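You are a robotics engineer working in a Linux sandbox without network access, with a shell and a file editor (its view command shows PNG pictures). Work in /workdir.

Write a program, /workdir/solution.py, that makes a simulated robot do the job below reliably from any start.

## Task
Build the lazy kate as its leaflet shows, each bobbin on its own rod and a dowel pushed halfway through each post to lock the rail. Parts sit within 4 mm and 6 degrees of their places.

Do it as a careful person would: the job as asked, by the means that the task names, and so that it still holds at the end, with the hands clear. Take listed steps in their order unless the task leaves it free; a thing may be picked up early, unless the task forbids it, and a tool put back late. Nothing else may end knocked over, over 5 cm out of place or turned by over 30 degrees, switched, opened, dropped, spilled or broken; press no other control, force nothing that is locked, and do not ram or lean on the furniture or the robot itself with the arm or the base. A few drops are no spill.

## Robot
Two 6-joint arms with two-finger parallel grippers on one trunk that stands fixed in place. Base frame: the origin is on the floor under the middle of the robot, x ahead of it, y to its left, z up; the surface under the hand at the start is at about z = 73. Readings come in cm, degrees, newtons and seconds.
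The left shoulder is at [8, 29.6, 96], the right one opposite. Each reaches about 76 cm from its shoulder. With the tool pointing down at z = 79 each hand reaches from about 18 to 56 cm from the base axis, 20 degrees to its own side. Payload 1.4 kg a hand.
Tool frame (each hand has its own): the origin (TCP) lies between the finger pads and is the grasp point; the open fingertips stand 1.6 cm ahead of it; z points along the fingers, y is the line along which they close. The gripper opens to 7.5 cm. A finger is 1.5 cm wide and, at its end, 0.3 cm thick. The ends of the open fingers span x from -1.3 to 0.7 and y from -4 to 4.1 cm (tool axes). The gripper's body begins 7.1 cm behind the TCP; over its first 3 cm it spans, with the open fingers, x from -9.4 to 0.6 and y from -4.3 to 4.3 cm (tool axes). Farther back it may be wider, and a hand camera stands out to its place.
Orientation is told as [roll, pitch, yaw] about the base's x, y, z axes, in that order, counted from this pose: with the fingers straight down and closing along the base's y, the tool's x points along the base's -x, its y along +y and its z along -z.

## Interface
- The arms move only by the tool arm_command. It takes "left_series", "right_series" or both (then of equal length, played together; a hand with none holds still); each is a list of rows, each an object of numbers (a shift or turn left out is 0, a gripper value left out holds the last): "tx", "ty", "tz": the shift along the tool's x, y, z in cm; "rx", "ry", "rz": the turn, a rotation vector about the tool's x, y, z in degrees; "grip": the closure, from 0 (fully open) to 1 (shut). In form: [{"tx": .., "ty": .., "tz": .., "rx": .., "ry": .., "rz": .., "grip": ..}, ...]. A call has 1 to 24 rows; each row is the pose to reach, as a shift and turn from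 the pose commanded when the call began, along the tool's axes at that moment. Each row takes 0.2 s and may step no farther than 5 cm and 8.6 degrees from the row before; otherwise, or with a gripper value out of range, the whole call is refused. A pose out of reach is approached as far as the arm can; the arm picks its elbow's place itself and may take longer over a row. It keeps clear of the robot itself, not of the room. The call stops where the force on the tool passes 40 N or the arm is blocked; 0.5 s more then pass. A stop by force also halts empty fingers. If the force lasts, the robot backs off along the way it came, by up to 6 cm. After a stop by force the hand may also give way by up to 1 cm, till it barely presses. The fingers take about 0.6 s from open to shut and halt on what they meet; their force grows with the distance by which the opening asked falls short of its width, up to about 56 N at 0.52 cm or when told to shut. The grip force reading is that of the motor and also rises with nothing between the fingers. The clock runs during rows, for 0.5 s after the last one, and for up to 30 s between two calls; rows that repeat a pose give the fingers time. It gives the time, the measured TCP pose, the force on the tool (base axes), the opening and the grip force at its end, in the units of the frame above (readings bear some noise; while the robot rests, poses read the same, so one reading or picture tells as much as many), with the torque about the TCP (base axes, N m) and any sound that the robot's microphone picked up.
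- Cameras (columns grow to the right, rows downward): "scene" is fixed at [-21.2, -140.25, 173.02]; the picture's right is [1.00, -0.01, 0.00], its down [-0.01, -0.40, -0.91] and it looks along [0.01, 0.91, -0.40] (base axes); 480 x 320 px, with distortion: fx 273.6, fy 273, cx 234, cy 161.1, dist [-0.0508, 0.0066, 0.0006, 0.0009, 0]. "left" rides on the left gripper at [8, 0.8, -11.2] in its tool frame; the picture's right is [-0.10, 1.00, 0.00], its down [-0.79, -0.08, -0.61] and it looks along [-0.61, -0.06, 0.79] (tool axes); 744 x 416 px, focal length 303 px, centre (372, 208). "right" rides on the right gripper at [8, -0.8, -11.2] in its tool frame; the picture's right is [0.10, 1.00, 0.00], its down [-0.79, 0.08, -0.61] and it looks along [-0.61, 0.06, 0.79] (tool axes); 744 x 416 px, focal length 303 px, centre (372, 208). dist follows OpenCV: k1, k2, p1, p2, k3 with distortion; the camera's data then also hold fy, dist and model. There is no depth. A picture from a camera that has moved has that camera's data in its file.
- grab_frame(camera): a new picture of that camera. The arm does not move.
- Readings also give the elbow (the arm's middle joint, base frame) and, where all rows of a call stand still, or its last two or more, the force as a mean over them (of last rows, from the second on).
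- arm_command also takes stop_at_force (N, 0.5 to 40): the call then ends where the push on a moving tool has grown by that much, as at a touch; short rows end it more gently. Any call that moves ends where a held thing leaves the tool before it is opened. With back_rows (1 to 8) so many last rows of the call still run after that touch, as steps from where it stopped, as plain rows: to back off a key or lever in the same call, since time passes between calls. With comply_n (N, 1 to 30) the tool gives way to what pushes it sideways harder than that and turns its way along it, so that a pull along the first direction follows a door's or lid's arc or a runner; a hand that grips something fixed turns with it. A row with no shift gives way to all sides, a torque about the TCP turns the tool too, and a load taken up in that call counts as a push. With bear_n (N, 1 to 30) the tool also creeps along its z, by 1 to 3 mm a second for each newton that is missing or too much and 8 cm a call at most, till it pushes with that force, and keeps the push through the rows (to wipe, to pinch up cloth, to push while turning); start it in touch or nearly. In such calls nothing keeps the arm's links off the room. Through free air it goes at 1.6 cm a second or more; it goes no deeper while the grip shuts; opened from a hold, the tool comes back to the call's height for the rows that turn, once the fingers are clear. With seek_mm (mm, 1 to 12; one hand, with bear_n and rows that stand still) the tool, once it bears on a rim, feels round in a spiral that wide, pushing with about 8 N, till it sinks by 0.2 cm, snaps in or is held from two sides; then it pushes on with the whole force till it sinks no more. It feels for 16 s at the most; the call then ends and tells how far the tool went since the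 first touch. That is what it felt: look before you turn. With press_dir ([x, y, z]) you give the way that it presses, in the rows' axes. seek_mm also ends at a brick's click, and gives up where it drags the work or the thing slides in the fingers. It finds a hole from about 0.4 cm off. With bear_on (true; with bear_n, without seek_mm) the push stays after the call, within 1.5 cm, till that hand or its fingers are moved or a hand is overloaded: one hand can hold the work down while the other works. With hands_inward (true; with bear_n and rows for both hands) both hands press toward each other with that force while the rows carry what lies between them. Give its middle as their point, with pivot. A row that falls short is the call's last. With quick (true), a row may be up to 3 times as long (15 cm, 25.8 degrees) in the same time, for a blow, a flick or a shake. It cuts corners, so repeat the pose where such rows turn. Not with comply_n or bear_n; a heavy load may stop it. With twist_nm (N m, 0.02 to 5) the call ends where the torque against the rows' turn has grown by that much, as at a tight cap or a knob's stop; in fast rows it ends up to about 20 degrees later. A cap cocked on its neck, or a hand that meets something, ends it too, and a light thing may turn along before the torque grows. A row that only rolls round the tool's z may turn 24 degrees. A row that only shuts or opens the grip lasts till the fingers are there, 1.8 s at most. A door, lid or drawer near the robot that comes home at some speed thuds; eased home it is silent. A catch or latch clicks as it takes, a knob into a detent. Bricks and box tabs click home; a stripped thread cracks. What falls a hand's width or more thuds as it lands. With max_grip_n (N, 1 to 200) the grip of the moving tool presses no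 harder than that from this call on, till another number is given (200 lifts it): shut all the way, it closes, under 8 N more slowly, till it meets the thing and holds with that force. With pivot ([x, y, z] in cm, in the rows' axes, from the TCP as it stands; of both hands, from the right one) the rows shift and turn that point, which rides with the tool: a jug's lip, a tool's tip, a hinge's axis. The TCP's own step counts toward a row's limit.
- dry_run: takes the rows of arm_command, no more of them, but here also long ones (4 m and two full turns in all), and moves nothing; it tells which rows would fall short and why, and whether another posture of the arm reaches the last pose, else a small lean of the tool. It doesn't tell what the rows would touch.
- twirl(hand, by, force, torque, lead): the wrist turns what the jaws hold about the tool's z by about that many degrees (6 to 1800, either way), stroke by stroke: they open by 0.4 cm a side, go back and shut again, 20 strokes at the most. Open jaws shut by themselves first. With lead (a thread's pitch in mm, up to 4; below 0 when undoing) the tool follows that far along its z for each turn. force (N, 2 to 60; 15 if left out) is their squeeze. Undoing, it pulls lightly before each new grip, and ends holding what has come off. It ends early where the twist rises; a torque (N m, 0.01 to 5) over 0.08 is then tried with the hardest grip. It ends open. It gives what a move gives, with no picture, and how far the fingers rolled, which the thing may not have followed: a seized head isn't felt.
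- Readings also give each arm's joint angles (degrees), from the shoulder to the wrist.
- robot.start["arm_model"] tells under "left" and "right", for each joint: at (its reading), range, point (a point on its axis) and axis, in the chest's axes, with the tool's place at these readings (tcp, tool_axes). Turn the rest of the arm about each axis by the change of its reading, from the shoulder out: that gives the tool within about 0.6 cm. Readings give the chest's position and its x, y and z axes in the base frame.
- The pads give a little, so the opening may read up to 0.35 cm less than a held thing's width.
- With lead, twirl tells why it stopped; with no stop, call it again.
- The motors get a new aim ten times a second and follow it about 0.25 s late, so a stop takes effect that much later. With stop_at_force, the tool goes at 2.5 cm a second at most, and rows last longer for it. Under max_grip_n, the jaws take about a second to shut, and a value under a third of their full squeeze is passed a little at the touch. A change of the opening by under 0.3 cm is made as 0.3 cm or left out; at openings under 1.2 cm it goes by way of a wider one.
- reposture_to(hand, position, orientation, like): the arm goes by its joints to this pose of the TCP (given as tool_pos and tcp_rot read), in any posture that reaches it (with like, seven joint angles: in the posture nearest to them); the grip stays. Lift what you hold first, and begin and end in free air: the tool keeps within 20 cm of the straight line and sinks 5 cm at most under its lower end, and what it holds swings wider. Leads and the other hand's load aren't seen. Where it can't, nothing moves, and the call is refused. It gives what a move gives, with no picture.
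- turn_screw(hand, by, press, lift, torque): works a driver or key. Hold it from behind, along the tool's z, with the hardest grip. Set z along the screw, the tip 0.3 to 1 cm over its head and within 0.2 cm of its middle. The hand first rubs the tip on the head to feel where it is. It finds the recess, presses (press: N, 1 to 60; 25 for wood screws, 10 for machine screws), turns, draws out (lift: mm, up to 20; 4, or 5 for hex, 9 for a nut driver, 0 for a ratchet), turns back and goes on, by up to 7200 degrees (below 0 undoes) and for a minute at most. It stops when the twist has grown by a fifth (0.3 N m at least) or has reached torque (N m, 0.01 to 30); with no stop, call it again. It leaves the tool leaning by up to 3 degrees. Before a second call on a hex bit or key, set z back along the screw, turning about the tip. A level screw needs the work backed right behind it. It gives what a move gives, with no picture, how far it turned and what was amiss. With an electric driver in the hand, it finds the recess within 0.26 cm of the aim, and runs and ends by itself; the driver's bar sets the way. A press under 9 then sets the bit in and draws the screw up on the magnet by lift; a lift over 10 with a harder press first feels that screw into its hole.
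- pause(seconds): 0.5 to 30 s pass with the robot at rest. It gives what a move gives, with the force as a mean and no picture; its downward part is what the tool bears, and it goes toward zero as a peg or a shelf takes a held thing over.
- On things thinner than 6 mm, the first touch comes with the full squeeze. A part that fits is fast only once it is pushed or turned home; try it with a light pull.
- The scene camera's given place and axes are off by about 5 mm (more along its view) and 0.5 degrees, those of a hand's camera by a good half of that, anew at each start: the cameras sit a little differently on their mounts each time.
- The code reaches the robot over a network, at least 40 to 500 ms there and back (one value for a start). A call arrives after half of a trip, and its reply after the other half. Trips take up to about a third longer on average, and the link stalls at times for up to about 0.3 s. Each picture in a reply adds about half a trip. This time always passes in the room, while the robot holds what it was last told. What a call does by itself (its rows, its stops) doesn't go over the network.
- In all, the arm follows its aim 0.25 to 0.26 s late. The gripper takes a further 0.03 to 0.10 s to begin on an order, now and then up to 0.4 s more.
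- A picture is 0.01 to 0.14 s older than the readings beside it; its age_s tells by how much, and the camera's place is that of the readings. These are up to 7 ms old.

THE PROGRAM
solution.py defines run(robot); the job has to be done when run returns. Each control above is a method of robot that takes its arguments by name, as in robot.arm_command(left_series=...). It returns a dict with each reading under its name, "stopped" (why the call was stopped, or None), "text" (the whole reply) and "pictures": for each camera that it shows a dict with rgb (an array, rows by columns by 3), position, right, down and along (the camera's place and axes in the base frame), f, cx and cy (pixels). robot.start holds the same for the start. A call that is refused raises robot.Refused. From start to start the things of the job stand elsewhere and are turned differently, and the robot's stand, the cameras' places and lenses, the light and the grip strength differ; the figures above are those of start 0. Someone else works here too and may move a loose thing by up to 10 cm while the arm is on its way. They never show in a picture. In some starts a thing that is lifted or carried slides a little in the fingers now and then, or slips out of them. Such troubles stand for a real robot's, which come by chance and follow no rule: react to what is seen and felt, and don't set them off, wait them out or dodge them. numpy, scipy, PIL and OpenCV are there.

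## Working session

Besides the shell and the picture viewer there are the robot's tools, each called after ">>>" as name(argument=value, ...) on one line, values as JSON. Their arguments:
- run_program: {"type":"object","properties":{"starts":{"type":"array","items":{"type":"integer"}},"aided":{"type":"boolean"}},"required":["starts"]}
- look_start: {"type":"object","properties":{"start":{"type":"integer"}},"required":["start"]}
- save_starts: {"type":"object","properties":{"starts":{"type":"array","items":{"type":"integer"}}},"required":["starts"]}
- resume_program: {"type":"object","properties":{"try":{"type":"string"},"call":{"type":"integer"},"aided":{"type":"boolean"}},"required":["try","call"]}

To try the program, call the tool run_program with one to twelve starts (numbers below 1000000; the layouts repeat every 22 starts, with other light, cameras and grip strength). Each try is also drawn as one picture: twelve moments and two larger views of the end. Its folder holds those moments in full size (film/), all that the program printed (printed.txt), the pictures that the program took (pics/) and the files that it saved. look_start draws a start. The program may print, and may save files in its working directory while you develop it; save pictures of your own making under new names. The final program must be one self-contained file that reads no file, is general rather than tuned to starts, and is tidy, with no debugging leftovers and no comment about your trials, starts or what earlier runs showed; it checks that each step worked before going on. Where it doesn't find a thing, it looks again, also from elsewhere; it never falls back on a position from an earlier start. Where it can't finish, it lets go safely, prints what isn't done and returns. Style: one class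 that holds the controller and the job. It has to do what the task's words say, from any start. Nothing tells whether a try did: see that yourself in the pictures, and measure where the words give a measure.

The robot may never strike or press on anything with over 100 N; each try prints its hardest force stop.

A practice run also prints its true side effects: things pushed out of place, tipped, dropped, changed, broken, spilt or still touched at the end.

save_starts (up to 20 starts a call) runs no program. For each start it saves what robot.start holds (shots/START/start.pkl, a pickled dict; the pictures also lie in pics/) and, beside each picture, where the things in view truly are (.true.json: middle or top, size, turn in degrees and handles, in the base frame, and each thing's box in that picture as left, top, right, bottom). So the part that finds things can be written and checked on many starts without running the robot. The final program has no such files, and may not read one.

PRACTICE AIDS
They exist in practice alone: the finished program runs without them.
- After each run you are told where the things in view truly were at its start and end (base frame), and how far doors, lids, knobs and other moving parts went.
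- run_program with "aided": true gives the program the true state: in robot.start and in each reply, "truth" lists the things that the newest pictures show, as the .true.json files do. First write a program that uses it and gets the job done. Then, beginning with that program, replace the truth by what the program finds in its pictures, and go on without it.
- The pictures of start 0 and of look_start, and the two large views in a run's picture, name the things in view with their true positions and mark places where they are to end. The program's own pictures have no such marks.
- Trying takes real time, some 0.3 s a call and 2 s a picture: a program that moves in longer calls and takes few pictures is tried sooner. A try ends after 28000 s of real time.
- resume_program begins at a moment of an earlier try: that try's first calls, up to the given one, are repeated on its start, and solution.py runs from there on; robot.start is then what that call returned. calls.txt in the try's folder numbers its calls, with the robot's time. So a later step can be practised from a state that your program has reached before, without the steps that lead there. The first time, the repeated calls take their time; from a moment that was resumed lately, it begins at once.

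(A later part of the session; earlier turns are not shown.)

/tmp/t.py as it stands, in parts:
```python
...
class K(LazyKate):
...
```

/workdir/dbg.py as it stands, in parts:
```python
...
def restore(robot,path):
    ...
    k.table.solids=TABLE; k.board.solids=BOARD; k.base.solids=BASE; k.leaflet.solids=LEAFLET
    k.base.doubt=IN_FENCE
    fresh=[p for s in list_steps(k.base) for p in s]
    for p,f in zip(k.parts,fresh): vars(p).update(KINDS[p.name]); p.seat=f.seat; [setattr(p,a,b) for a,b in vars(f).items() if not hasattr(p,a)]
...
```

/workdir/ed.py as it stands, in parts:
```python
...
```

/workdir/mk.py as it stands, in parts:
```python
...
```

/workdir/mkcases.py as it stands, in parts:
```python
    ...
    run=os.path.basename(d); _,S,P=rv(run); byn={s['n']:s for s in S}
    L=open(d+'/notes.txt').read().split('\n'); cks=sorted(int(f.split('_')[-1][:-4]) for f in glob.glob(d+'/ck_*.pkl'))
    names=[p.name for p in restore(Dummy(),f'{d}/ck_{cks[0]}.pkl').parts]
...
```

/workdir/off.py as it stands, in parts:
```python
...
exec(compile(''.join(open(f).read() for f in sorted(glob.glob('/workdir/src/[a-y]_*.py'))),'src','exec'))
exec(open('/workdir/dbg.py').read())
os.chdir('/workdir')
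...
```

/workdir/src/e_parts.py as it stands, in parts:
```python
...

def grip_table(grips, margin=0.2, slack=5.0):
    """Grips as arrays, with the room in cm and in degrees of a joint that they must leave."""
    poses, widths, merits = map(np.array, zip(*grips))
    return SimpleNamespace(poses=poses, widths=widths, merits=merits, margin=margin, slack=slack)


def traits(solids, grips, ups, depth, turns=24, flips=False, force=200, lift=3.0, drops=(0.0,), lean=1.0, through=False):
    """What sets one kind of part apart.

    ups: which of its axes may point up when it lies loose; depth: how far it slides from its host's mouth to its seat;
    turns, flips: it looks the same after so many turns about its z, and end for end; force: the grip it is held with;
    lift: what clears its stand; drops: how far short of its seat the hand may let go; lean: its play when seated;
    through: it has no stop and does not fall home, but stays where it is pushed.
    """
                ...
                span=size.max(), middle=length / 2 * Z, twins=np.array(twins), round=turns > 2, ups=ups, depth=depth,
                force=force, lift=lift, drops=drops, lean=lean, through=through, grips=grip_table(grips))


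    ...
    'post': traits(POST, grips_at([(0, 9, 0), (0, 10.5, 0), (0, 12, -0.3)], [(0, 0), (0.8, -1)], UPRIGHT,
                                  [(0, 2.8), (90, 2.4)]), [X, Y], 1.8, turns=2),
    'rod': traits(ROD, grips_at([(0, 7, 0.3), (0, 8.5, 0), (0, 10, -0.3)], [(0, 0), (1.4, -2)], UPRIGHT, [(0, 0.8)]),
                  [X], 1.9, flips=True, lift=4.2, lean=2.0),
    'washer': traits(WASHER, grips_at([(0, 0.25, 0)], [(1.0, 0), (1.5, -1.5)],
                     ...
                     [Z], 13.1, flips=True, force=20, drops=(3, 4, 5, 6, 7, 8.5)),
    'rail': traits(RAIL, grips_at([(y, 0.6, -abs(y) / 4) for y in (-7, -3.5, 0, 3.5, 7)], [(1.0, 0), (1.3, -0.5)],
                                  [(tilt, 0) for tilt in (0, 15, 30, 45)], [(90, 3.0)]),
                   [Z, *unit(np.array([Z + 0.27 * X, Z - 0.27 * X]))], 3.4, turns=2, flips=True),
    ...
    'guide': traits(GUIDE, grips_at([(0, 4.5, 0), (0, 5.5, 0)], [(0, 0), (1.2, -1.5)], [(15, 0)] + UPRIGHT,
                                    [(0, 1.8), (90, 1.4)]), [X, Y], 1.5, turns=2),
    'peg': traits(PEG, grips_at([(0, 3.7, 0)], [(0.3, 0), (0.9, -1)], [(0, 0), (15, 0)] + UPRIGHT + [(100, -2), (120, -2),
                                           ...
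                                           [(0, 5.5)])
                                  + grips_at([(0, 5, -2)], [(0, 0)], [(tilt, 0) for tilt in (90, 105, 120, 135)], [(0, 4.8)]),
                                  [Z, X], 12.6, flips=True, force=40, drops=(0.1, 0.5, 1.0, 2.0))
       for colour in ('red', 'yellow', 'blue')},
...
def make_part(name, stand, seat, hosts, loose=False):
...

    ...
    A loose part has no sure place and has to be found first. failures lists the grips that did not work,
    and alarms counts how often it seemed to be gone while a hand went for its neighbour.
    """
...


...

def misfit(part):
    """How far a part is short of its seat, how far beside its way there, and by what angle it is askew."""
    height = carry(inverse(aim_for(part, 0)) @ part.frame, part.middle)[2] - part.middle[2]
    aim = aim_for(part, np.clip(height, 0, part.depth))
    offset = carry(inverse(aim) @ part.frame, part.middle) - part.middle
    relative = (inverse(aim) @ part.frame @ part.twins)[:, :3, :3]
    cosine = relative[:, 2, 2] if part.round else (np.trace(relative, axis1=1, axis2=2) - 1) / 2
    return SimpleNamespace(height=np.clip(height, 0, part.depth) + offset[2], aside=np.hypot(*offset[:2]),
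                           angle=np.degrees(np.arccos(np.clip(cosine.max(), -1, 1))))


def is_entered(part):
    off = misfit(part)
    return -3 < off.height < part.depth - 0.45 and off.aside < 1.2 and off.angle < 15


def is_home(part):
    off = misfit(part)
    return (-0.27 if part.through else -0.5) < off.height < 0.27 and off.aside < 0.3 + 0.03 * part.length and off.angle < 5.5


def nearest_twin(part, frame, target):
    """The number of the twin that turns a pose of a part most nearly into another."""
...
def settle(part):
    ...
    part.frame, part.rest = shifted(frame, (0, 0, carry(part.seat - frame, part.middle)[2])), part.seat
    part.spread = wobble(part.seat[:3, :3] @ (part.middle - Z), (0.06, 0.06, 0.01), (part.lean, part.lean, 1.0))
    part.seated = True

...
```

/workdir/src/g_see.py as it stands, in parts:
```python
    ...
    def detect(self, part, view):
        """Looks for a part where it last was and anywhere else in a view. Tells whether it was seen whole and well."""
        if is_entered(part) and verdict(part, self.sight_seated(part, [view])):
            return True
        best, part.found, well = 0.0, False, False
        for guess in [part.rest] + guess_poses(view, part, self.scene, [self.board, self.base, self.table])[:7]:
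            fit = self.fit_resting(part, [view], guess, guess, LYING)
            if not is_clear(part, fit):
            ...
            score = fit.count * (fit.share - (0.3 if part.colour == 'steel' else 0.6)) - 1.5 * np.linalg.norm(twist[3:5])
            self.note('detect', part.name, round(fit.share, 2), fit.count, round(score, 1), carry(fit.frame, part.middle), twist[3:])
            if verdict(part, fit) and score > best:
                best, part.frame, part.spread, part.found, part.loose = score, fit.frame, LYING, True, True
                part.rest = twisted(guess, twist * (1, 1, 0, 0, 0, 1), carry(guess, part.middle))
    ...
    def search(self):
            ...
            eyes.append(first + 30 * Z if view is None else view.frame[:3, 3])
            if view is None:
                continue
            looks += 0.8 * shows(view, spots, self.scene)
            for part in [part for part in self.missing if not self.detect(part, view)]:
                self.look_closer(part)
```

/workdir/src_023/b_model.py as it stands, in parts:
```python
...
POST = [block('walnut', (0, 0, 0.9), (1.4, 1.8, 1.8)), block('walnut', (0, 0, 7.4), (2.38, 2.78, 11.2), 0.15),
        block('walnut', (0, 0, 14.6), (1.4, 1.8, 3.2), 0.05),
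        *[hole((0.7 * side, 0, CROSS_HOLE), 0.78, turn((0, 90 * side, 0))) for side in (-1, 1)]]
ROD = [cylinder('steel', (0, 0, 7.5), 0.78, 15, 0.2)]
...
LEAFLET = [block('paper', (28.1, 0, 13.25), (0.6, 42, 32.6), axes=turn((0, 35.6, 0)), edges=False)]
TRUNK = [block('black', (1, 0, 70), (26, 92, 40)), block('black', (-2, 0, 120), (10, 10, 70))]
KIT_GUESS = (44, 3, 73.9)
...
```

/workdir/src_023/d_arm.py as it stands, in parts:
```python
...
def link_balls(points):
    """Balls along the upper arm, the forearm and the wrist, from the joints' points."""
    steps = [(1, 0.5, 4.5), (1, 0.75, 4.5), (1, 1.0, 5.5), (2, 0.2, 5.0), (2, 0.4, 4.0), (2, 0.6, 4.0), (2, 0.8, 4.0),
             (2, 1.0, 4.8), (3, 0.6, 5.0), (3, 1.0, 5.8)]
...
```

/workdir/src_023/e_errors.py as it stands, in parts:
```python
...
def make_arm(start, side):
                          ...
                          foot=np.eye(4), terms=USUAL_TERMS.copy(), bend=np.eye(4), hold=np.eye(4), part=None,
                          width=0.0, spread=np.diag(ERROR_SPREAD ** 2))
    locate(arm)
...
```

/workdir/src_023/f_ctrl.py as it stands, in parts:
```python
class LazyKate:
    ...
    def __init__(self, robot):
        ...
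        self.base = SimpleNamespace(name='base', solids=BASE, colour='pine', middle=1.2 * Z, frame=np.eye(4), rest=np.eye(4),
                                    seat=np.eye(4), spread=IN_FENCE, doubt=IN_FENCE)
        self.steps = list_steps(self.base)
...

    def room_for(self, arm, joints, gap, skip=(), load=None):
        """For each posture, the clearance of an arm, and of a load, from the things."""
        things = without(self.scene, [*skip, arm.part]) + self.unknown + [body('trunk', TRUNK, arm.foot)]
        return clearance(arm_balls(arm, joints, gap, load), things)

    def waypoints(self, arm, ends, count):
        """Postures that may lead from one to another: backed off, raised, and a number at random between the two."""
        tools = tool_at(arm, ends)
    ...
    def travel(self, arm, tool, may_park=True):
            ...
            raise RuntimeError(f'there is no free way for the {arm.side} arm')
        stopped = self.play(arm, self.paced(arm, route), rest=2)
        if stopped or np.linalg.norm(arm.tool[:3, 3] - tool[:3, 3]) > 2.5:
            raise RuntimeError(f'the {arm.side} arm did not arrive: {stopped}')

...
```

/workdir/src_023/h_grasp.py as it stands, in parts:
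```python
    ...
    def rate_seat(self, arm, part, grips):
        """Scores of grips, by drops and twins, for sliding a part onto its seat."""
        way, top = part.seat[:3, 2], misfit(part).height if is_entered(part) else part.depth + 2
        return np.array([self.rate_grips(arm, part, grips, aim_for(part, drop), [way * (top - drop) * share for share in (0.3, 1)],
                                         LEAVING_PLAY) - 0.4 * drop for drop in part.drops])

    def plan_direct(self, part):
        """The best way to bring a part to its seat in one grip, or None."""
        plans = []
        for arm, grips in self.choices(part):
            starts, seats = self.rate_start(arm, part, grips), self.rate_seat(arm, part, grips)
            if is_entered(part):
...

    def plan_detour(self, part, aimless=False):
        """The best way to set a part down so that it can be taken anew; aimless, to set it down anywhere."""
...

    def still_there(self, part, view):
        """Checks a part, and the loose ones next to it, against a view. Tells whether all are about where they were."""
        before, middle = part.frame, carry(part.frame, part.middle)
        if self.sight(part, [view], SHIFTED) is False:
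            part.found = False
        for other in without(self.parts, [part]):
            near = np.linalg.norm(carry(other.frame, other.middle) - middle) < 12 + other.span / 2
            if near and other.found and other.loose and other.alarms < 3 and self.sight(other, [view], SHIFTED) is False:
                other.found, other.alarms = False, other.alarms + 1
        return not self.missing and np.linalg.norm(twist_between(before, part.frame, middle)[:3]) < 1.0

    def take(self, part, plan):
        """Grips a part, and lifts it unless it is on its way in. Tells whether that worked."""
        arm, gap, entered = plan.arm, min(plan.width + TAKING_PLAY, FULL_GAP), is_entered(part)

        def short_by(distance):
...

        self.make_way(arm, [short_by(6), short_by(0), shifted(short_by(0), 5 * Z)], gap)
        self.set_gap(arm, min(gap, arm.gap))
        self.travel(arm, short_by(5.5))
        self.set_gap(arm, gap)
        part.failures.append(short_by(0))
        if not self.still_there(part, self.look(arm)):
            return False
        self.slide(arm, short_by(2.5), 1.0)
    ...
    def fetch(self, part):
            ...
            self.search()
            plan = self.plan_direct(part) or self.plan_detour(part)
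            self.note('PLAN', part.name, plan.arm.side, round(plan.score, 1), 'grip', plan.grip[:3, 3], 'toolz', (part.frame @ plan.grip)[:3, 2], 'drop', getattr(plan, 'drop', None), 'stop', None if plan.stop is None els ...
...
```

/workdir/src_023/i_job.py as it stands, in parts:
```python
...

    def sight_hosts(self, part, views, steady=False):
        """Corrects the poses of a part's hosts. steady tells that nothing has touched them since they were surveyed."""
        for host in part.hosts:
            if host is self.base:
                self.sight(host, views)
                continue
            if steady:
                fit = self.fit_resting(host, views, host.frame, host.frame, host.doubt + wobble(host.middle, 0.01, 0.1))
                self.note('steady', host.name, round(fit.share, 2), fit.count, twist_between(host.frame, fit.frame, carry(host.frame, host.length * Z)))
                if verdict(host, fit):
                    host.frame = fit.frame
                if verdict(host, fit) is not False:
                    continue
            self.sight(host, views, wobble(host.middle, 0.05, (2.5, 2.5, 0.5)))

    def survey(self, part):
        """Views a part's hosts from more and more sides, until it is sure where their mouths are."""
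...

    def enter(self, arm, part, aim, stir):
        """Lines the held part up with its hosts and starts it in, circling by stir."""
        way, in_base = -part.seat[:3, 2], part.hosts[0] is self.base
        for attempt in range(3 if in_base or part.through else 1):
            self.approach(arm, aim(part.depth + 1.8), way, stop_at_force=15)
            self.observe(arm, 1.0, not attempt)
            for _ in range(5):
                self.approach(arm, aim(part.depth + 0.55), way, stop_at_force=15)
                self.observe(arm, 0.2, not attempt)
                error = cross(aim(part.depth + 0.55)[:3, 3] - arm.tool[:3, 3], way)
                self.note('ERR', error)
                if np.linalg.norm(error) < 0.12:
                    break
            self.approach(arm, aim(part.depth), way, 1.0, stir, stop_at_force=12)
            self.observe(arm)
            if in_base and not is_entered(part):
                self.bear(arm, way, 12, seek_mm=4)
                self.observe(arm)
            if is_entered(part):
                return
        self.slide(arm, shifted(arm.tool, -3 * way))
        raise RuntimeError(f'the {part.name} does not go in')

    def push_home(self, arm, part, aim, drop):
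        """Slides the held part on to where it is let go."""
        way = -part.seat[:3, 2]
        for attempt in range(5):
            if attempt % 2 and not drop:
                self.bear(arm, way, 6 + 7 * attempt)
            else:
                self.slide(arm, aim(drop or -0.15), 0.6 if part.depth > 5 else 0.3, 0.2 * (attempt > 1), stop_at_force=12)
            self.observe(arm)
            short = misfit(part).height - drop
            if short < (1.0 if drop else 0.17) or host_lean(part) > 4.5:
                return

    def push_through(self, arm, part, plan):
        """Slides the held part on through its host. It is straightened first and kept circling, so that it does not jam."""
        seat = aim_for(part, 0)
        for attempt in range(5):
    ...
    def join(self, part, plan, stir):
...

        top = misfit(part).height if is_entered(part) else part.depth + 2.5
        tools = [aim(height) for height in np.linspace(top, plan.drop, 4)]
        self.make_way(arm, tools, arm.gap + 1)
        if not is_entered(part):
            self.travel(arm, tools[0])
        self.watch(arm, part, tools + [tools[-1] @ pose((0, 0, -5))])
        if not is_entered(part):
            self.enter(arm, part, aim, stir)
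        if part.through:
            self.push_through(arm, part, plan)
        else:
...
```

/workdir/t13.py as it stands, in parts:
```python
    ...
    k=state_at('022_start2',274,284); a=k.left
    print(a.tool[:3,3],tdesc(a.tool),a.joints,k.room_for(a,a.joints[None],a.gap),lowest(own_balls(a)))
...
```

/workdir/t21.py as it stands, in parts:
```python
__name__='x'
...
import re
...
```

View /workdir/v/m.png

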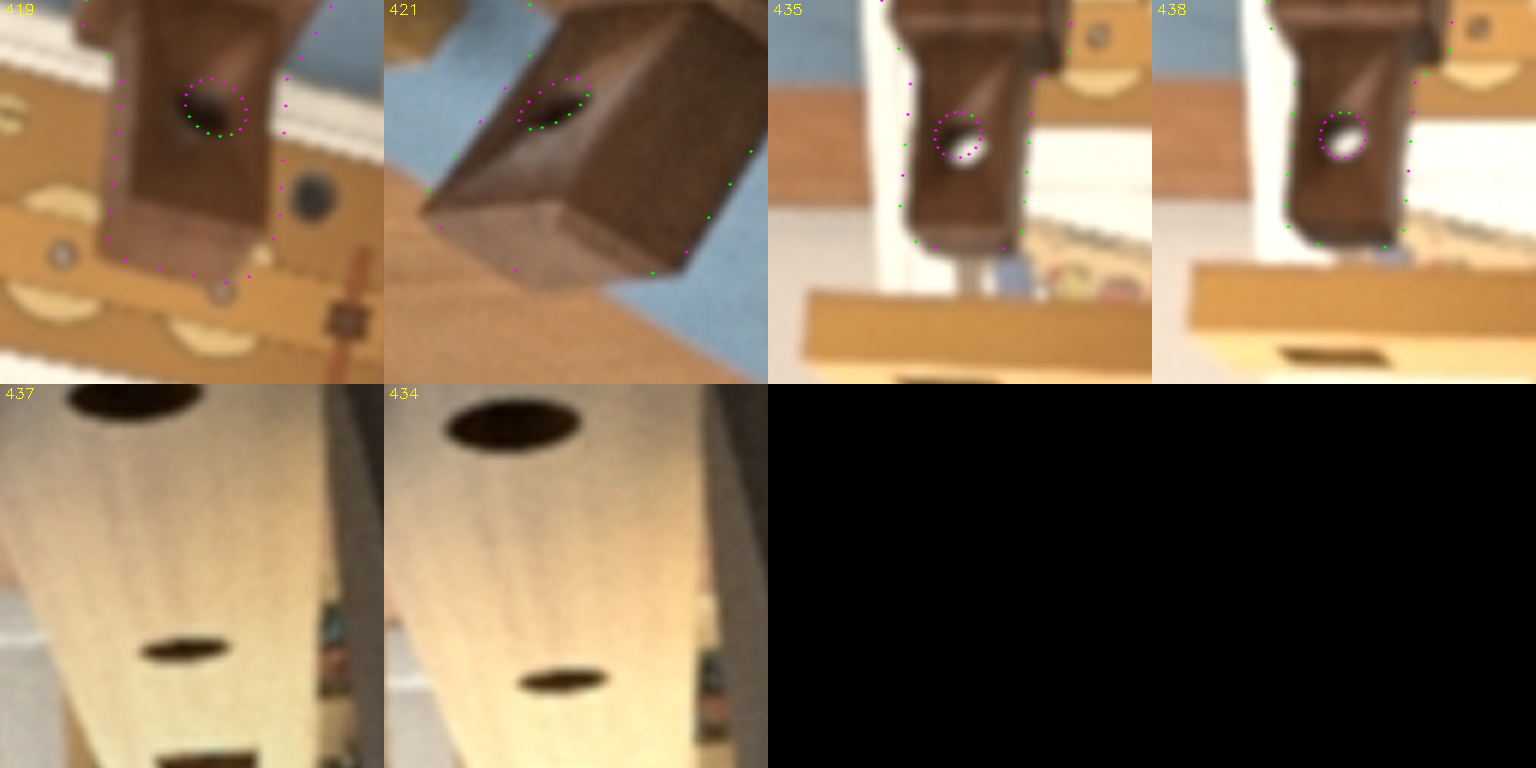

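```bash
cd /workdir && cat > /tmp/e2.py <<'E'
exec(open('/workdir/ed.py').read())
# model
sub('b_model',"""        block('walnut', (0, 0, 14.6), (1.4, 1.8, 3.2), 0.05),
""","""        block('walnut', (0, 0, 14.6), (1.42, 1.8, 3.2), 0.03), block('walnut', (0, 0, 16.3), (1.05, 1.45, 0.2), 0.02),
""")
sub('b_model',"""TRUNK = [block('black', (1, 0, 70), (26, 92, 40)), block('black', (-2, 0, 120), (10, 10, 70))]""",
"""TRUNK = [block('black', (1, 0, 70), (26, 92, 40)), block('black', (-2, 0, 120), (10, 10, 70)),
         *[cylinder('black', (7, y, 94), 10.4, 12) for y in (-30, 30)]]""")
sub('d_arm',"steps = [(1, 0.5, 4.5), (1, 0.75, 4.5),","steps = [(1, 0.6, 4.5), (1, 0.8, 4.5),")
sub('e_errors',"width=0.0, spread=np.diag(ERROR_SPREAD ** 2))","width=0.0, spread=np.diag(ERROR_SPREAD ** 2), barred=[])")
# traits
redef('e_parts','grip_table','''
def grip_table(grips, margin=0.2, slack=5.0):
    """Grips as arrays, with the room in cm and in degrees of a joint that they must leave."""
    poses, widths, merits = map(np.array, zip(*grips))
    return SimpleNamespace(poses=poses, widths=widths, merits=merits, margin=margin, slack=slack)


def loosened(grips, leeway):
    """The same grips, asking for less room."""
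    return SimpleNamespace(**{**vars(grips), 'margin': grips.margin - leeway, 'slack': grips.slack * (1 - leeway)})
''')
sub('e_parts','''def traits(solids, grips, ups, depth, turns=24, flips=False, force=200, lift=3.0, drops=(0.0,), lean=1.0, through=False):''',
'''def traits(solids, grips, ups, depth, turns=24, flips=False, force=200, lift=3.0, hover=2.5, drops=(0.0,), lean=1.0,
           through=False):''')
sub('e_parts','''    lift: what clears its stand; drops: how far short of its seat the hand may let go; lean: its play when seated;
''','''    lift: what clears its stand; hover: how far before the mouth it is brought, in case it has sunk in the fingers;
    drops: how far short of its seat the hand may let go; lean: its play when seated;
''')
sub('e_parts',"force=force, lift=lift, drops=drops, lean=lean, through=through, grips=grip_table(grips))","force=force, lift=lift, hover=hover, drops=drops, lean=lean, through=through, grips=grip_table(grips))")
sub('e_parts',"[X, Y], 1.8, turns=2),","[X, Y], 1.8, turns=2, hover=4.0, lean=0.25),")
sub('e_parts',"flips=True, lift=4.2, lean=2.0),","flips=True, lift=4.2, hover=5.5, lean=2.0),")
sub('e_parts',"[X, Y], 1.5, turns=2),","[X, Y], 1.5, turns=2, hover=3.5),")
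sub('e_parts',"[(1.0, 0), (1.3, -0.5)],\n","[(1.0, 0), (1.3, -0.5), (1.55, -1.5)],\n")
sub('e_parts',"+ grips_at([(0, 5, -2)], [(0, 0)], [(tilt","+ grips_at([(0, 5, -2)], [(0, 0), (0.6, -0.5)], [(tilt")
sub('e_parts',"force=40, drops=(0.1","force=40, hover=3.0, drops=(0.1")
sub('e_parts',"(0.06, 0.06, 0.01), (part.lean","(0.1, 0.1, 0.01), (part.lean")
sub('e_parts',"and alarms counts how often it seemed to be gone while a hand went for its neighbour.","and alarms counts how often it seemed to be gone when a hand came near.")
redef('e_parts','misfit','''
def misfit(part):
    """How far a part is short of its seat, how far beside its way there, and by what angle it is askew.

    A part that bridges two hosts is farther short at its higher end, by rise.
    """
    height = carry(inverse(aim_for(part, 0)) @ part.frame, part.middle)[2] - part.middle[2]
    relative = inverse(aim_for(part, np.clip(height, 0, part.depth))) @ part.frame
    offset, axes = carry(relative, part.middle) - part.middle, (relative @ part.twins)[:, :3, :3]
    cosine = axes[:, 2, 2] if part.round else (np.trace(axes, axis1=1, axis2=2) - 1) / 2
    return SimpleNamespace(height=np.clip(height, 0, part.depth) + offset[2], aside=np.hypot(*offset[:2]),
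                           angle=np.degrees(np.arccos(np.clip(cosine.max(), -1, 1))),
                           rise=abs(relative[2, 1]) * np.ptp(meeting_points(part, 0)[:, 1]) / 2)
''')
redef('e_parts','is_entered','''
def is_entered(part):
    off = misfit(part)
    return -3 < off.height < part.depth - 0.45 and off.aside < 1.2 and off.angle < 15


def is_caught(part):
    """Whether a part has entered at each of its hosts."""
    off = misfit(part)
    return is_entered(part) and off.height + off.rise < part.depth - 0.45
''')
redef('e_parts','guess_poses','''
def guess_poses(view, part, gains, on_paper, ground):
    """Resting poses of a part that would explain the patches of its colour in a view, the likeliest first."""
    eye = view.frame[:3, 3]

    def laid(resting, pixel):
        ray, middle, level = rays_of(view, pixel), carry(resting, part.middle), 0.0
        for _ in range(2):
            place = eye + ray * (level + middle[2] - eye[2]) / min(ray[2], -0.15)
            level = np.clip(level_under(place, ground), -0.9, BASE_TOP)
        return shifted(resting, (place[0], place[1], level))

    _, _, boxes, centres = cv2.connectedComponentsWithStats(((gains > 0.3) & ~on_paper).astype(np.uint8))
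    guesses = []
    for box, centre in sorted(zip(boxes[1:], 2 * centres[1:]), key=lambda blob: -blob[0][4])[:6]:
        slope = -rays_of(view, centre)[2]
        size = part.span * view.focal * slope / eye[2] / 2
        if box[4] < 12 or slope < 0.3 or not 0.1 * size < box[2:4].max() < 3 * size:
            continue
        for up in part.ups:
            rated = [(*match_silhouette(view, part, laid(resting, centre), gains, 6 + int(size / 2)), resting)
                     for resting in resting_poses(part, up, 10)]
            for _, pixel, resting in sorted(rated, key=lambda entry: -entry[0])[:2]:
                score, pixel = match_silhouette(view, part, laid(resting, pixel), gains, 5)
                guesses.append((score, laid(resting, pixel)))
    return [frame for score, frame in sorted(guesses, key=lambda guess: -guess[0]) if score > 8]
''')
# controller
redef('f_ctrl','room_for','''
    def room_for(self, arm, joints, gap, skip=(), load=None):
        """For each posture, the clearance of an arm, and of a load, from the things and from postures that proved barred."""
        things = without(self.scene, [*skip, arm.part]) + self.unknown + [body('trunk', TRUNK, arm.foot)]
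        barred = [np.linalg.norm((joints - posture) * JOINT_LEVERS, axis=-1) - 2 for posture in arm.barred]
        return np.min([clearance(arm_balls(arm, joints, gap, load), things)] + barred, 0)
''')
sub('f_ctrl','''        stopped = self.play(arm, self.paced(arm, route), rest=2)
        if stopped or np.linalg.norm(arm.tool[:3, 3] - tool[:3, 3]) > 2.5:
''','''        postures = self.paced(arm, route)
        stopped = self.play(arm, postures, rest=2)
        if stopped or np.linalg.norm(arm.tool[:3, 3] - tool[:3, 3]) > 2.5:
            reached = np.argmin(np.linalg.norm((postures - arm.joints) * JOINT_LEVERS, axis=1))
            arm.barred.append(postures[min(reached + 2, len(postures) - 1)])
''')
redef('g_see','sight','''
    def sight(self, part, views, spread=None, least=0.0):
        """Corrects the pose of a part that no hand holds. Tells whether it is there, or None if the views can't tell.

        With a spread, it is first looked for that far around. least is a share of its outline that must be found.
        """
        frame = None if spread is None else scan_body(views, part, self.scene, carry(part.frame, part.middle), spread)
        fit = self.fit_resting(part, views, part.frame if frame is None else frame, part.rest,
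                               part.spread if spread is None else part.spread + 0.25 * spread)
        there = verdict(part, fit) and bool(fit.share > least)
        self.note('sight', part.name, there, round(fit.share, 2), fit.count, twist_between(part.rest, fit.frame, carry(part.rest, part.middle)), 'scan' if frame is not None else '')
        if there:
            part.frame, part.doubt = fit.frame, fit.spread
        return there
''')
sub('g_see','''        for guess in [part.rest] + guess_poses(view, part, self.scene, [self.board, self.base, self.table])[:7]:
''','''        gains, on_paper = colour_gains(view, self.scene, part.colour)
        for guess in [part.rest] + guess_poses(view, part, gains, on_paper, [self.board, self.base, self.table])[:7]:
''')
sub('g_see','''            self.note('detect', part.name, round(fit.share, 2), fit.count, round(score, 1), carry(fit.frame, part.middle), twist[3:])
            if verdict(part, fit) and score > best:
''','''            coloured = part.colour == 'steel' or match_silhouette(view, part, fit.frame, gains, 1)[0] > 8
            self.note('detect', part.name, round(fit.share, 2), fit.count, round(score, 1), coloured, carry(fit.frame, part.middle), twist[3:])
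            if verdict(part, fit) and coloured and score > best:
''')
# gripping
redef('h_grasp','choices','''
    def choices(self, part, leeway):
        """For each arm the grips that it may use on a part: only the present one while the part is held."""
        for arm in self.arms:
            if arm.part is part:
                return [(arm, loosened(grip_table([(inverse(arm.hold), arm.width, 0.0)], -0.15, 1.5), leeway))]
        return [(arm, loosened(part.grips, leeway)) for arm in self.arms]
''')
sub('h_grasp',"if is_entered(part) else part.depth + 2\n","if is_entered(part) else part.depth + part.hover\n")
sub('h_grasp','''    def plan_direct(self, part):''','''    def plan_direct(self, part, leeway):''')
sub('h_grasp','''        for arm, grips in self.choices(part):
            starts, seats''','''        for arm, grips in self.choices(part, leeway):
            starts, seats''')
redef('h_grasp','plan_detour','''
    def plan_detour(self, part, leeway, aimless=False):
        """The best way to set a part down so that it can be taken anew, or None; aimless, to set it down anywhere."""
        starts = [(arm, grips, self.rate_start(arm, part, grips)) for arm, grips in self.choices(part, leeway)]
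        if not any(np.isfinite(start).any() for _, _, start in starts):
            return None
        stops, anew, plans = self.free_stops(part), loosened(part.grips, leeway), []
        seats = [self.rate_seat(arm, part, anew).max((0, 2)) + anew.merits for arm in self.arms]
        for stop in stops[self.random.permutation(len(stops))[:40]]:
            scores = {arm.side: self.rate_grips(arm, part, anew, stop, [3 * Z], TAKING_PLAY) for arm in self.arms}
            onward = 0.0 if aimless else max((scores[arm.side].max(1) + seat).max() for arm, seat in zip(self.arms, seats))
            for arm, grips, start in starts:
                placing = (self.rate_grips(arm, part, grips, shifted(stop, 0.3 * Z), [3 * Z], LEAVING_PLAY) if arm.part
                           else scores[arm.side])
                total = start.max(1)[:, None] + placing
                kind, last = np.unravel_index(np.argmax(total), total.shape)
                first = np.argmax(start[kind])
                steady = -3 * (part.round and abs(stop[2, 2]) < 0.5)
                plans.append(SimpleNamespace(score=total.max() + onward + steady, arm=arm, width=grips.widths[kind],
                                             grip=part.twins[first] @ grips.poses[kind],
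                                             stop=stop @ part.twins[last] @ inverse(part.twins[first])))
        return max((plan for plan in plans if np.isfinite(plan.score)), key=lambda plan: plan.score, default=None)

    def plan(self, part):
        """How to go on with a part: in one grip if that can be done, and with as much room as can be had."""
        plan = (self.plan_direct(part, 0) or self.plan_direct(part, 0.2) or self.plan_detour(part, 0.1)
                or self.plan_direct(part, 0.45) or self.plan_detour(part, 0.45) or self.plan_detour(part, 0.6, aimless=True))
        if plan is None:
            part.found = any(arm.part is part for arm in self.arms)
            raise RuntimeError(f'no hand can get at the {part.name}')
        return plan
''')
redef('h_grasp','still_there','''
    def still_there(self, part, view):
        """Checks a part, and the loose ones next to it, against a view. Tells whether all are about where they were.

        A long part that was moved along itself still shows much of its outline, so more of it is asked for.
        """
        before, middle = part.frame, carry(part.frame, part.middle)
        for other in [part] + without(self.parts, [part]):
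            near = np.linalg.norm(carry(other.frame, other.middle) - middle) < 12 + other.span / 2
            if other is part or near and other.found and other.loose and other.alarms < 3:
                least = 0.85 - 0.1 * other.alarms if other is part and part.loose and part.span > 20 else 0.0
                if self.sight(other, [view], SHIFTED, least) is False:
                    other.found, other.alarms = False, other.alarms + 1
        return not self.missing and np.linalg.norm(twist_between(before, part.frame, middle)[:3]) < 1.0
''')
sub('h_grasp','''        self.make_way(arm, [short_by(6), short_by(0), shifted(short_by(0), 5 * Z)], gap)
''','''        part.failures.append(short_by(0))
        self.make_way(arm, [short_by(6), short_by(0), shifted(short_by(0), 5 * Z)], gap)
''')
sub('h_grasp','''        self.set_gap(arm, gap)
        part.failures.append(short_by(0))
''','''        self.set_gap(arm, gap)
''')
sub('h_grasp',"plan = self.plan_direct(part) or self.plan_detour(part)","plan = self.plan(part)")
# joining
redef('i_job','sight_hosts','''
    def sight_hosts(self, part, views, steady=False):
        """Corrects the poses of a part's hosts. steady tells that nothing has touched them since they were surveyed."""
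        off = misfit(part)
        touching = off.height < part.depth + 0.3 and off.aside < 3
        for host in part.hosts:
            if steady and host is not self.base:
                fit = self.fit_resting(host, views, host.frame, host.frame, host.doubt + wobble(host.middle, 0.01, 0.05 * host.lean))
                self.note('steady', host.name, round(fit.share, 2), fit.count, twist_between(host.frame, fit.frame, carry(host.frame, host.length * Z)))
                if verdict(host, fit):
                    host.frame = fit.frame
                if verdict(host, fit) is not False:
                    continue
            upright = host is self.base or host.lean < 1 and not touching
            self.sight(host, views, None if upright else wobble(host.middle, 0.05, (2.5, 2.5, 0.5)))
''')
sub('i_job','''            if view is None:
                return
            views.append(view)
''','''            if view is None or any(np.linalg.norm((view.frame - other.frame)[:3, 3]) < 3 for other in views):
                return
            views.append(view)
''')
redef('i_job','enter','''
    def enter(self, arm, part, aim, stir):
        """Lines the held part up with its hosts and starts it in, circling by stir.

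        A host that may stay leaning after a miss has to be surveyed anew, so there is only one attempt.
        """
        way, in_base = -part.seat[:3, 2], part.hosts[0] is self.base
        for attempt in range(3 if part.hosts[0].lean < 1 else 1):
            self.observe(arm, 1.0, not attempt)
            self.approach(arm, aim(part.depth + 1.8), way, stop_at_force=15)
            self.observe(arm, 0.5, not attempt)
            for _ in range(5):
                self.approach(arm, aim(part.depth + 0.55), way, stop_at_force=15)
                self.observe(arm, 0.2, not attempt)
                error = cross(aim(part.depth + 0.55)[:3, 3] - arm.tool[:3, 3], way)
                self.note('ERR', error)
                if np.linalg.norm(error) < 0.12:
                    break
            self.approach(arm, aim(part.depth), way, 1.0, max(stir, 0.2 * (attempt > 0)), stop_at_force=12)
            self.observe(arm)
            if in_base and not is_entered(part):
                self.bear(arm, way, 12, seek_mm=4)
                self.observe(arm)
            if is_caught(part):
                return
            self.back_out(arm, part)
        raise RuntimeError(f'the {part.name} does not go in')

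    def back_out(self, arm, part):
        """Draws the held part back along its way in, till it is clear of its hosts."""
        distance = np.clip(part.depth + part.hover - misfit(part).height, 2, part.depth + part.hover)
        self.slide(arm, shifted(arm.tool, distance * part.seat[:3, 2]), 0.4)
''')
redef('i_job','push_home','''
    def push_home(self, arm, part, aim, drop):
        """Slides the held part on to where it is let go."""
        way = -part.seat[:3, 2]
        for attempt in range(5):
            if attempt % 2 and not drop:
                self.bear(arm, way, 6 + 7 * attempt)
            else:
                self.slide(arm, aim(drop or -0.15), 0.6 if part.depth > 5 else 0.3, 0.2 * (attempt > 1), stop_at_force=12)
            self.observe(arm)
            if not is_caught(part):
                self.back_out(arm, part)
                raise RuntimeError(f'the {part.name} hangs on its way in')
            if misfit(part).height - drop < (1.0 if drop else 0.17) or host_lean(part) > 4.5:
                return
''')
sub('i_job',"if is_entered(part) else part.depth + 2.5","if is_entered(part) else part.depth + part.hover")
sub('f_ctrl',"seat=np.eye(4), spread=IN_FENCE, doubt=IN_FENCE)","seat=np.eye(4), spread=IN_FENCE, doubt=IN_FENCE, lean=0.0)")
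redef('i_job','leave','''
    def put_away(self, arm):
        """Frees a hand: it lets go of a part that sits in its host, else of one that is down on the mat or the table."""
        plan = None if is_caught(arm.part) else self.plan_detour(arm.part, 0.6, aimless=True)
        if plan:
            self.set_down(arm.part, plan)
            return
        if not is_caught(arm.part):
            self.park(arm)
            self.slide(arm, shifted(arm.tool, -(lowest(own_balls(arm)) + 1) * Z), stop_at_force=8)
        self.let_go(arm)

    def leave(self):
        """Sets down what is still held and takes both hands away."""
        for arm in 4 * sorted(self.arms, key=lambda arm: (not arm.part, -arm.tool[2, 3])):
            try:
                if arm.part:
                    self.put_away(arm)
                self.park(arm)
            except RuntimeError as error:
                print(f'The {arm.side} hand is not clear yet: {error}.')
''')
E
python /tmp/e2.py && python - <<'E'
s=open('/workdir/dbg.py').read()
s=s.replace("    k.base.doubt=IN_FENCE\n","    k.base.doubt=IN_FENCE; k.base.lean=0.0\n    for a in k.arms: a.barred=getattr(a,'barred',[])\n")
open('/workdir/dbg.py','w').write(s)
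E
python mk.py && cat off.py && cat > /tmp/q.py <<'E'
__name__='x'
exec(open('/workdir/t13.py').read())
for run,ck,n,i in (('023_start15',385,393,11),('023_start8',356,360,10),('023_start1',351,419,11)):
    d=f'/workdir/runs/{run}'; S=pickle.load(open(d+'/states.pkl','rb')); k=restore(Dummy(),f'{d}/ck_{ck}.pkl'); set_state(k,[s for s in S if s['n']<=n][-1])
    p=k.parts[i]; t0=time.process_time(); pl=k.plan(p); print(run,pl.arm.side,pl.score,pl.grip[:3,3],tdesc(p.frame@pl.grip),None if pl.stop is None else pl.stop[:3,2:].T,time.process_time()-t0)
E
python /tmp/q.py
```

```text
import glob,sys,pickle,time,os,types
os.chdir('/tmp')
for _f in sorted(glob.glob('/workdir/src/[a-y]_*.py')): pass
exec(compile(''.join(open(f).read() for f in sorted(glob.glob('/workdir/src/[a-y]_*.py'))),'src','exec'))
exec(open('/workdir/dbg.py').read())
os.chdir('/workdir')
class Dummy: start={}; n=0
LazyKate.note=lambda s,*a:print(*a)
023_start15 left 6.187530375582382 [0.   0.77 1.94] tilt 36 head -58 None 0.12671025999999996
023_start8 right 12.054465053330603 [0.5  0.13 4.7 ] tilt 32 head -60 [[  0.5    0.87  -0.  ]
 [ -2.5  -40.33   2.79]] 1.128215559
023_start1 right 5.629502311552731 [0.  4.6 1.7] tilt 45 head 81 None 0.06131488000000007
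```

```bash
cd /workdir && cat > /tmp/e3.py <<'E'
exec(open('/workdir/ed.py').read())
redef('i_job','back_out','')
sub('i_job',"""            self.back_out(arm, part)
        raise""","""            self.slide(arm, aim(part.depth + part.hover), 0.4, stop_at_force=20)
        raise""")
sub('i_job',"""                self.back_out(arm, part)
""","""                self.slide(arm, aim(part.depth + part.hover), 0.4, stop_at_force=20)
""")
redef('i_job','sight_hosts','''
    def sight_hosts(self, part, views, steady=False):
        """Corrects the poses of a part's hosts. steady tells that nothing has touched them since they were surveyed."""
        off = misfit(part)
        touching = off.height < part.depth + 0.3 and off.aside < 3
        for host in part.hosts:
            if host is self.base:
                self.sight(host, views)
                continue
            if steady:
                fit = self.fit_resting(host, views, host.frame, host.frame, host.doubt + wobble(host.middle, 0.01, 0.05 * host.lean))
                self.note('steady', host.name, round(fit.share, 2), fit.count, twist_between(host.frame, fit.frame, carry(host.frame, host.length * Z)))
                if verdict(host, fit):
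                    host.frame = fit.frame
                if verdict(host, fit) is not False:
                    continue
            if touching or host.lean > 1 or self.sight(host, views) is False:
                self.sight(host, views, wobble(host.middle, 0.05, (2.5, 2.5, 0.5)))
''')
redef('i_job','put_away','''
    def put_away(self, arm, choosy):
        """Frees a hand. A part that does not sit in its host is set down: on a free spot if choosy, else right below."""
        if not is_caught(arm.part):
            plan = self.plan_detour(arm.part, 0.6, aimless=True) if choosy else None
            if plan:
                self.set_down(arm.part, plan)
                return
            if choosy:
                self.park(arm)
            self.slide(arm, shifted(arm.tool, -(lowest(own_balls(arm)) + 1) * Z), stop_at_force=8)
        self.let_go(arm)
''')
redef('i_job','leave','''
    def leave(self):
        """Sets down what is still held and takes both hands away."""
        for attempt in range(4):
            for arm in sorted(self.arms, key=lambda arm: (not arm.part, -arm.tool[2, 3])):
                try:
                    if arm.part:
                        self.put_away(arm, attempt < 2)
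                    self.park(arm)
                except RuntimeError as error:
                    print(f'The {arm.side} hand is not clear yet: {error}.')
''')
sub('i_job',"""        top = misfit(part).height if is_entered(part) else part.depth + part.hover
""","""        top = misfit(part).height if is_caught(part) else part.depth + part.hover
""")
sub('i_job',"""        if not is_entered(part):
            self.travel(arm, tools[0])
        self.watch(arm, part, tools + [tools[-1] @ pose((0, 0, -5))])
        if not is_entered(part):
""","""        if not is_entered(part):
            self.travel(arm, tools[0])
        elif not is_caught(part):
            self.slide(arm, tools[0], 0.4, stop_at_force=20)
        self.watch(arm, part, tools + [tools[-1] @ pose((0, 0, -5))])
        if not is_entered(part):
""")
sub('h_grasp',"misfit(part).height if is_entered(part) else part.depth + part.hover","misfit(part).height if is_caught(part) else part.depth + part.hover")
E
python /tmp/e3.py && python mk.py && cat > /tmp/q.py <<'E'
__name__='x'
exec(open('/workdir/show2.py').read())
LazyKate.note=lambda s,*a:print('   ',*a)
for run in ('023_start9','023_start11','023_start17'):
    d,S,P=rv(run); k=load_ck(d)
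    L=[l for l in open(d+'/notes.txt') if 'detect' in l and 'bobbin' in l]
    ns=sorted({int(l[1:l.index(']')]) for l in L})[:2]
    for n in ns:
        v,s=get_view(S,P,n); set_state(k,s); v.arm=k.left if s['side']=='left' else k.right; print(run,n)
        for i in (8,9,10):
            p=k.parts[i]
            if p.found: continue
            p.rest=p.frame=pose((5,-30,0)); LazyKate.note=lambda s,*a:print('   ',*a) if a[2]>0.5 else 0
            print(' ',p.name,k.detect(p,v),p.found,carry(p.frame,p.middle))
E
python /tmp/q.py | cut -c1-150; (python t16.py 0 1 2 3 4 5 6 7 8 9 10 > /tmp/t16a.txt 2>&1 &) ; (python t16.py 11 12 13 14 15 16 17 18 19 20 21 > /tmp/t16b.txt 2>&1 &)
```

```text
023_start9 8
    detect yellow bobbin 0.86 133 34.8 False [  1.71 -34.12   4.94] [-0.08 -0.22  0.51]
    detect yellow bobbin 0.85 108 26.7 True [ 19.5  -26.21   4.97] [ 0.12 -0.31 -0.05]
  yellow bobbin False True [ 19.5  -26.21   4.97]
  blue bobbin False False [  5. -30.   5.]
    detect red bobbin 0.86 131 34.2 True [  1.64 -34.12   4.97] [-0.06  0.14  0.18]
    detect red bobbin 0.86 132 33.5 True [  1.62 -34.12   5.  ] [-0.05  0.2  -0.66]
  red bobbin True True [  1.64 -34.12   4.97]
023_start9 10
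023_start11 8
    detect yellow bobbin 0.88 131 35.7 False [  6.42 -30.34   5.13] [ 0.15 -0.47 -1.49]
    detect yellow bobbin 0.81 81 17.2 True [10.93 -2.59  4.96] [-0.15 -0.01  3.93]
  yellow bobbin False True [10.93 -2.59  4.96]
    detect blue bobbin 0.55 129 -9.7 False [  6.74 -30.3    4.98] [ 0.39 -2.16  0.  ]
    detect blue bobbin 0.75 110 14.3 True [ 18.65 -32.6    5.  ] [ 0.06 -1.16  0.76]
  blue bobbin False True [ 18.65 -32.6    5.  ]
    detect red bobbin 0.92 131 40.6 True [  6.37 -30.34   5.18] [ 0.15 -0.53  1.75]
    detect red bobbin 0.9 127 37.1 True [  6.47 -30.33   5.08] [ 0.13 -0.45  1.04]
  red bobbin True True [  6.37 -30.34   5.18]
023_start11 10
023_start17 8
    detect yellow bobbin 0.83 126 27.3 False [  3.21 -34.01   4.98] [-0.06 -0.76 -0.25]
    detect yellow bobbin 0.83 102 23.3 True [ 11.23 -22.88   4.99] [-0.03  0.33 -2.71]
  yellow bobbin False True [ 11.23 -22.88   4.99]
    detect blue bobbin 0.91 112 33.0 True [ 19.61 -32.11   5.06] [ 0.09 -1.17 -0.62]
  blue bobbin False True [ 19.61 -32.11   5.06]
    detect red bobbin 0.88 119 33.3 True [  3.13 -34.01   4.99] [-0.04 -0.19 -0.16]
    detect red bobbin 0.88 120 33.7 True [  3.12 -34.01   5.  ] [-0.04 -0.22 -0.24]
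  red bobbin True True [  3.12 -34.01   5.  ]
023_start17 10
```

```bash
sleep 420; cat /tmp/t16a.txt /tmp/t16b.txt | cut -c1-330
```

```text
The lazy kate is built.
0 | rows | 2044 | calls | 210 | looks | 297 | cpu 6
The lazy kate is built.
1 | rows | 2088 | calls | 210 | looks | 297 | cpu 8 | rod ('route', 'left', 60, 41.1, 3) | red bobbin ('route', 'left', 60, 50.0, 5)
no truth peg
The lazy kate is built.
2 | rows | 2197 | calls | 215 | looks | 297 | cpu 7 | rod ('route', 'left', 60, 47.5, 3) | peg ('route', 'right', 60, 40.9, 4)
The lazy kate is built.
3 | rows | 2068 | calls | 210 | looks | 297 | cpu 9 | peg ('route', 'left', 120, 29.8, 5) | peg ('route', 'left', 120, 42.0, 6)
The lazy kate is built.
4 | rows | 2102 | calls | 212 | looks | 297 | cpu 7 | washer ('route', 'left', 60, 42.9, 2)
The lazy kate is built.
5 | rows | 2181 | calls | 215 | looks | 297 | cpu 6
The lazy kate is built.
6 | rows | 2171 | calls | 214 | looks | 297 | cpu 7 | rod ('route', 'left', 60, 47.4, 3)
The lazy kate is built.
7 | rows | 2135 | calls | 213 | looks | 297 | cpu 6 | rod ('route', 'left', 60, 41.2, 3) | yellow bobbin ('route', 'left', 60, 48.4, 2)
The lazy kate is built.
8 | rows | 2295 | calls | 221 | looks | 302 | cpu 7 | rod ('route', 'left', 60, 40.0, 3) | washer ('route', 'left', 60, 12.3, 3)
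The lazy kate is built.
9 | rows | 2183 | calls | 211 | looks | 297 | cpu 7 | blue bobbin ('route', 'left', 60, 39.7, 4) | blue bobbin ('route', 'left', 60, 50.0, 5)
The lazy kate is built.
10 | rows | 2144 | calls | 215 | looks | 297 | cpu 6
The lazy kate is built.
11 | rows | 2045 | calls | 211 | looks | 297 | cpu 6
The lazy kate is built.
12 | rows | 2168 | calls | 213 | looks | 297 | cpu 6
The lazy kate is built.
13 | rows | 2102 | calls | 212 | looks | 297 | cpu 6 | rod ('route', 'left', 60, 41.1, 3)
The lazy kate is built.
14 | rows | 2254 | calls | 214 | looks | 297 | cpu 7 | rod ('route', 'left', 60, 45.5, 3)
The lazy kate is built.
15 | rows | 2172 | calls | 215 | looks | 297 | cpu 6
The lazy kate is built.
16 | rows | 2174 | calls | 215 | looks | 297 | cpu 6 | rod ('route', 'left', 60, 40.0, 3)
The lazy kate is built.
17 | rows | 2115 | calls | 211 | looks | 297 | cpu 7 | washer ('route', 'left', 60, 48.3, 2)
The lazy kate is built.
18 | rows | 2092 | calls | 211 | looks | 297 | cpu 6 | rod ('route', 'left', 60, 41.0, 3)
The lazy kate is built.
19 | rows | 2153 | calls | 215 | looks | 297 | cpu 6
no truth peg
The lazy kate is built.
20 | rows | 2075 | calls | 212 | looks | 297 | cpu 6
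The lazy kate is built.
21 | rows | 2065 | calls | 212 | looks | 297 | cpu 6 | rod ('route', 'left', 60, 41.0, 3)
```

```bash
cd /workdir && python mk.py && rm -rf src_024 && cp -r src src_024
```

```text
(no output)
```

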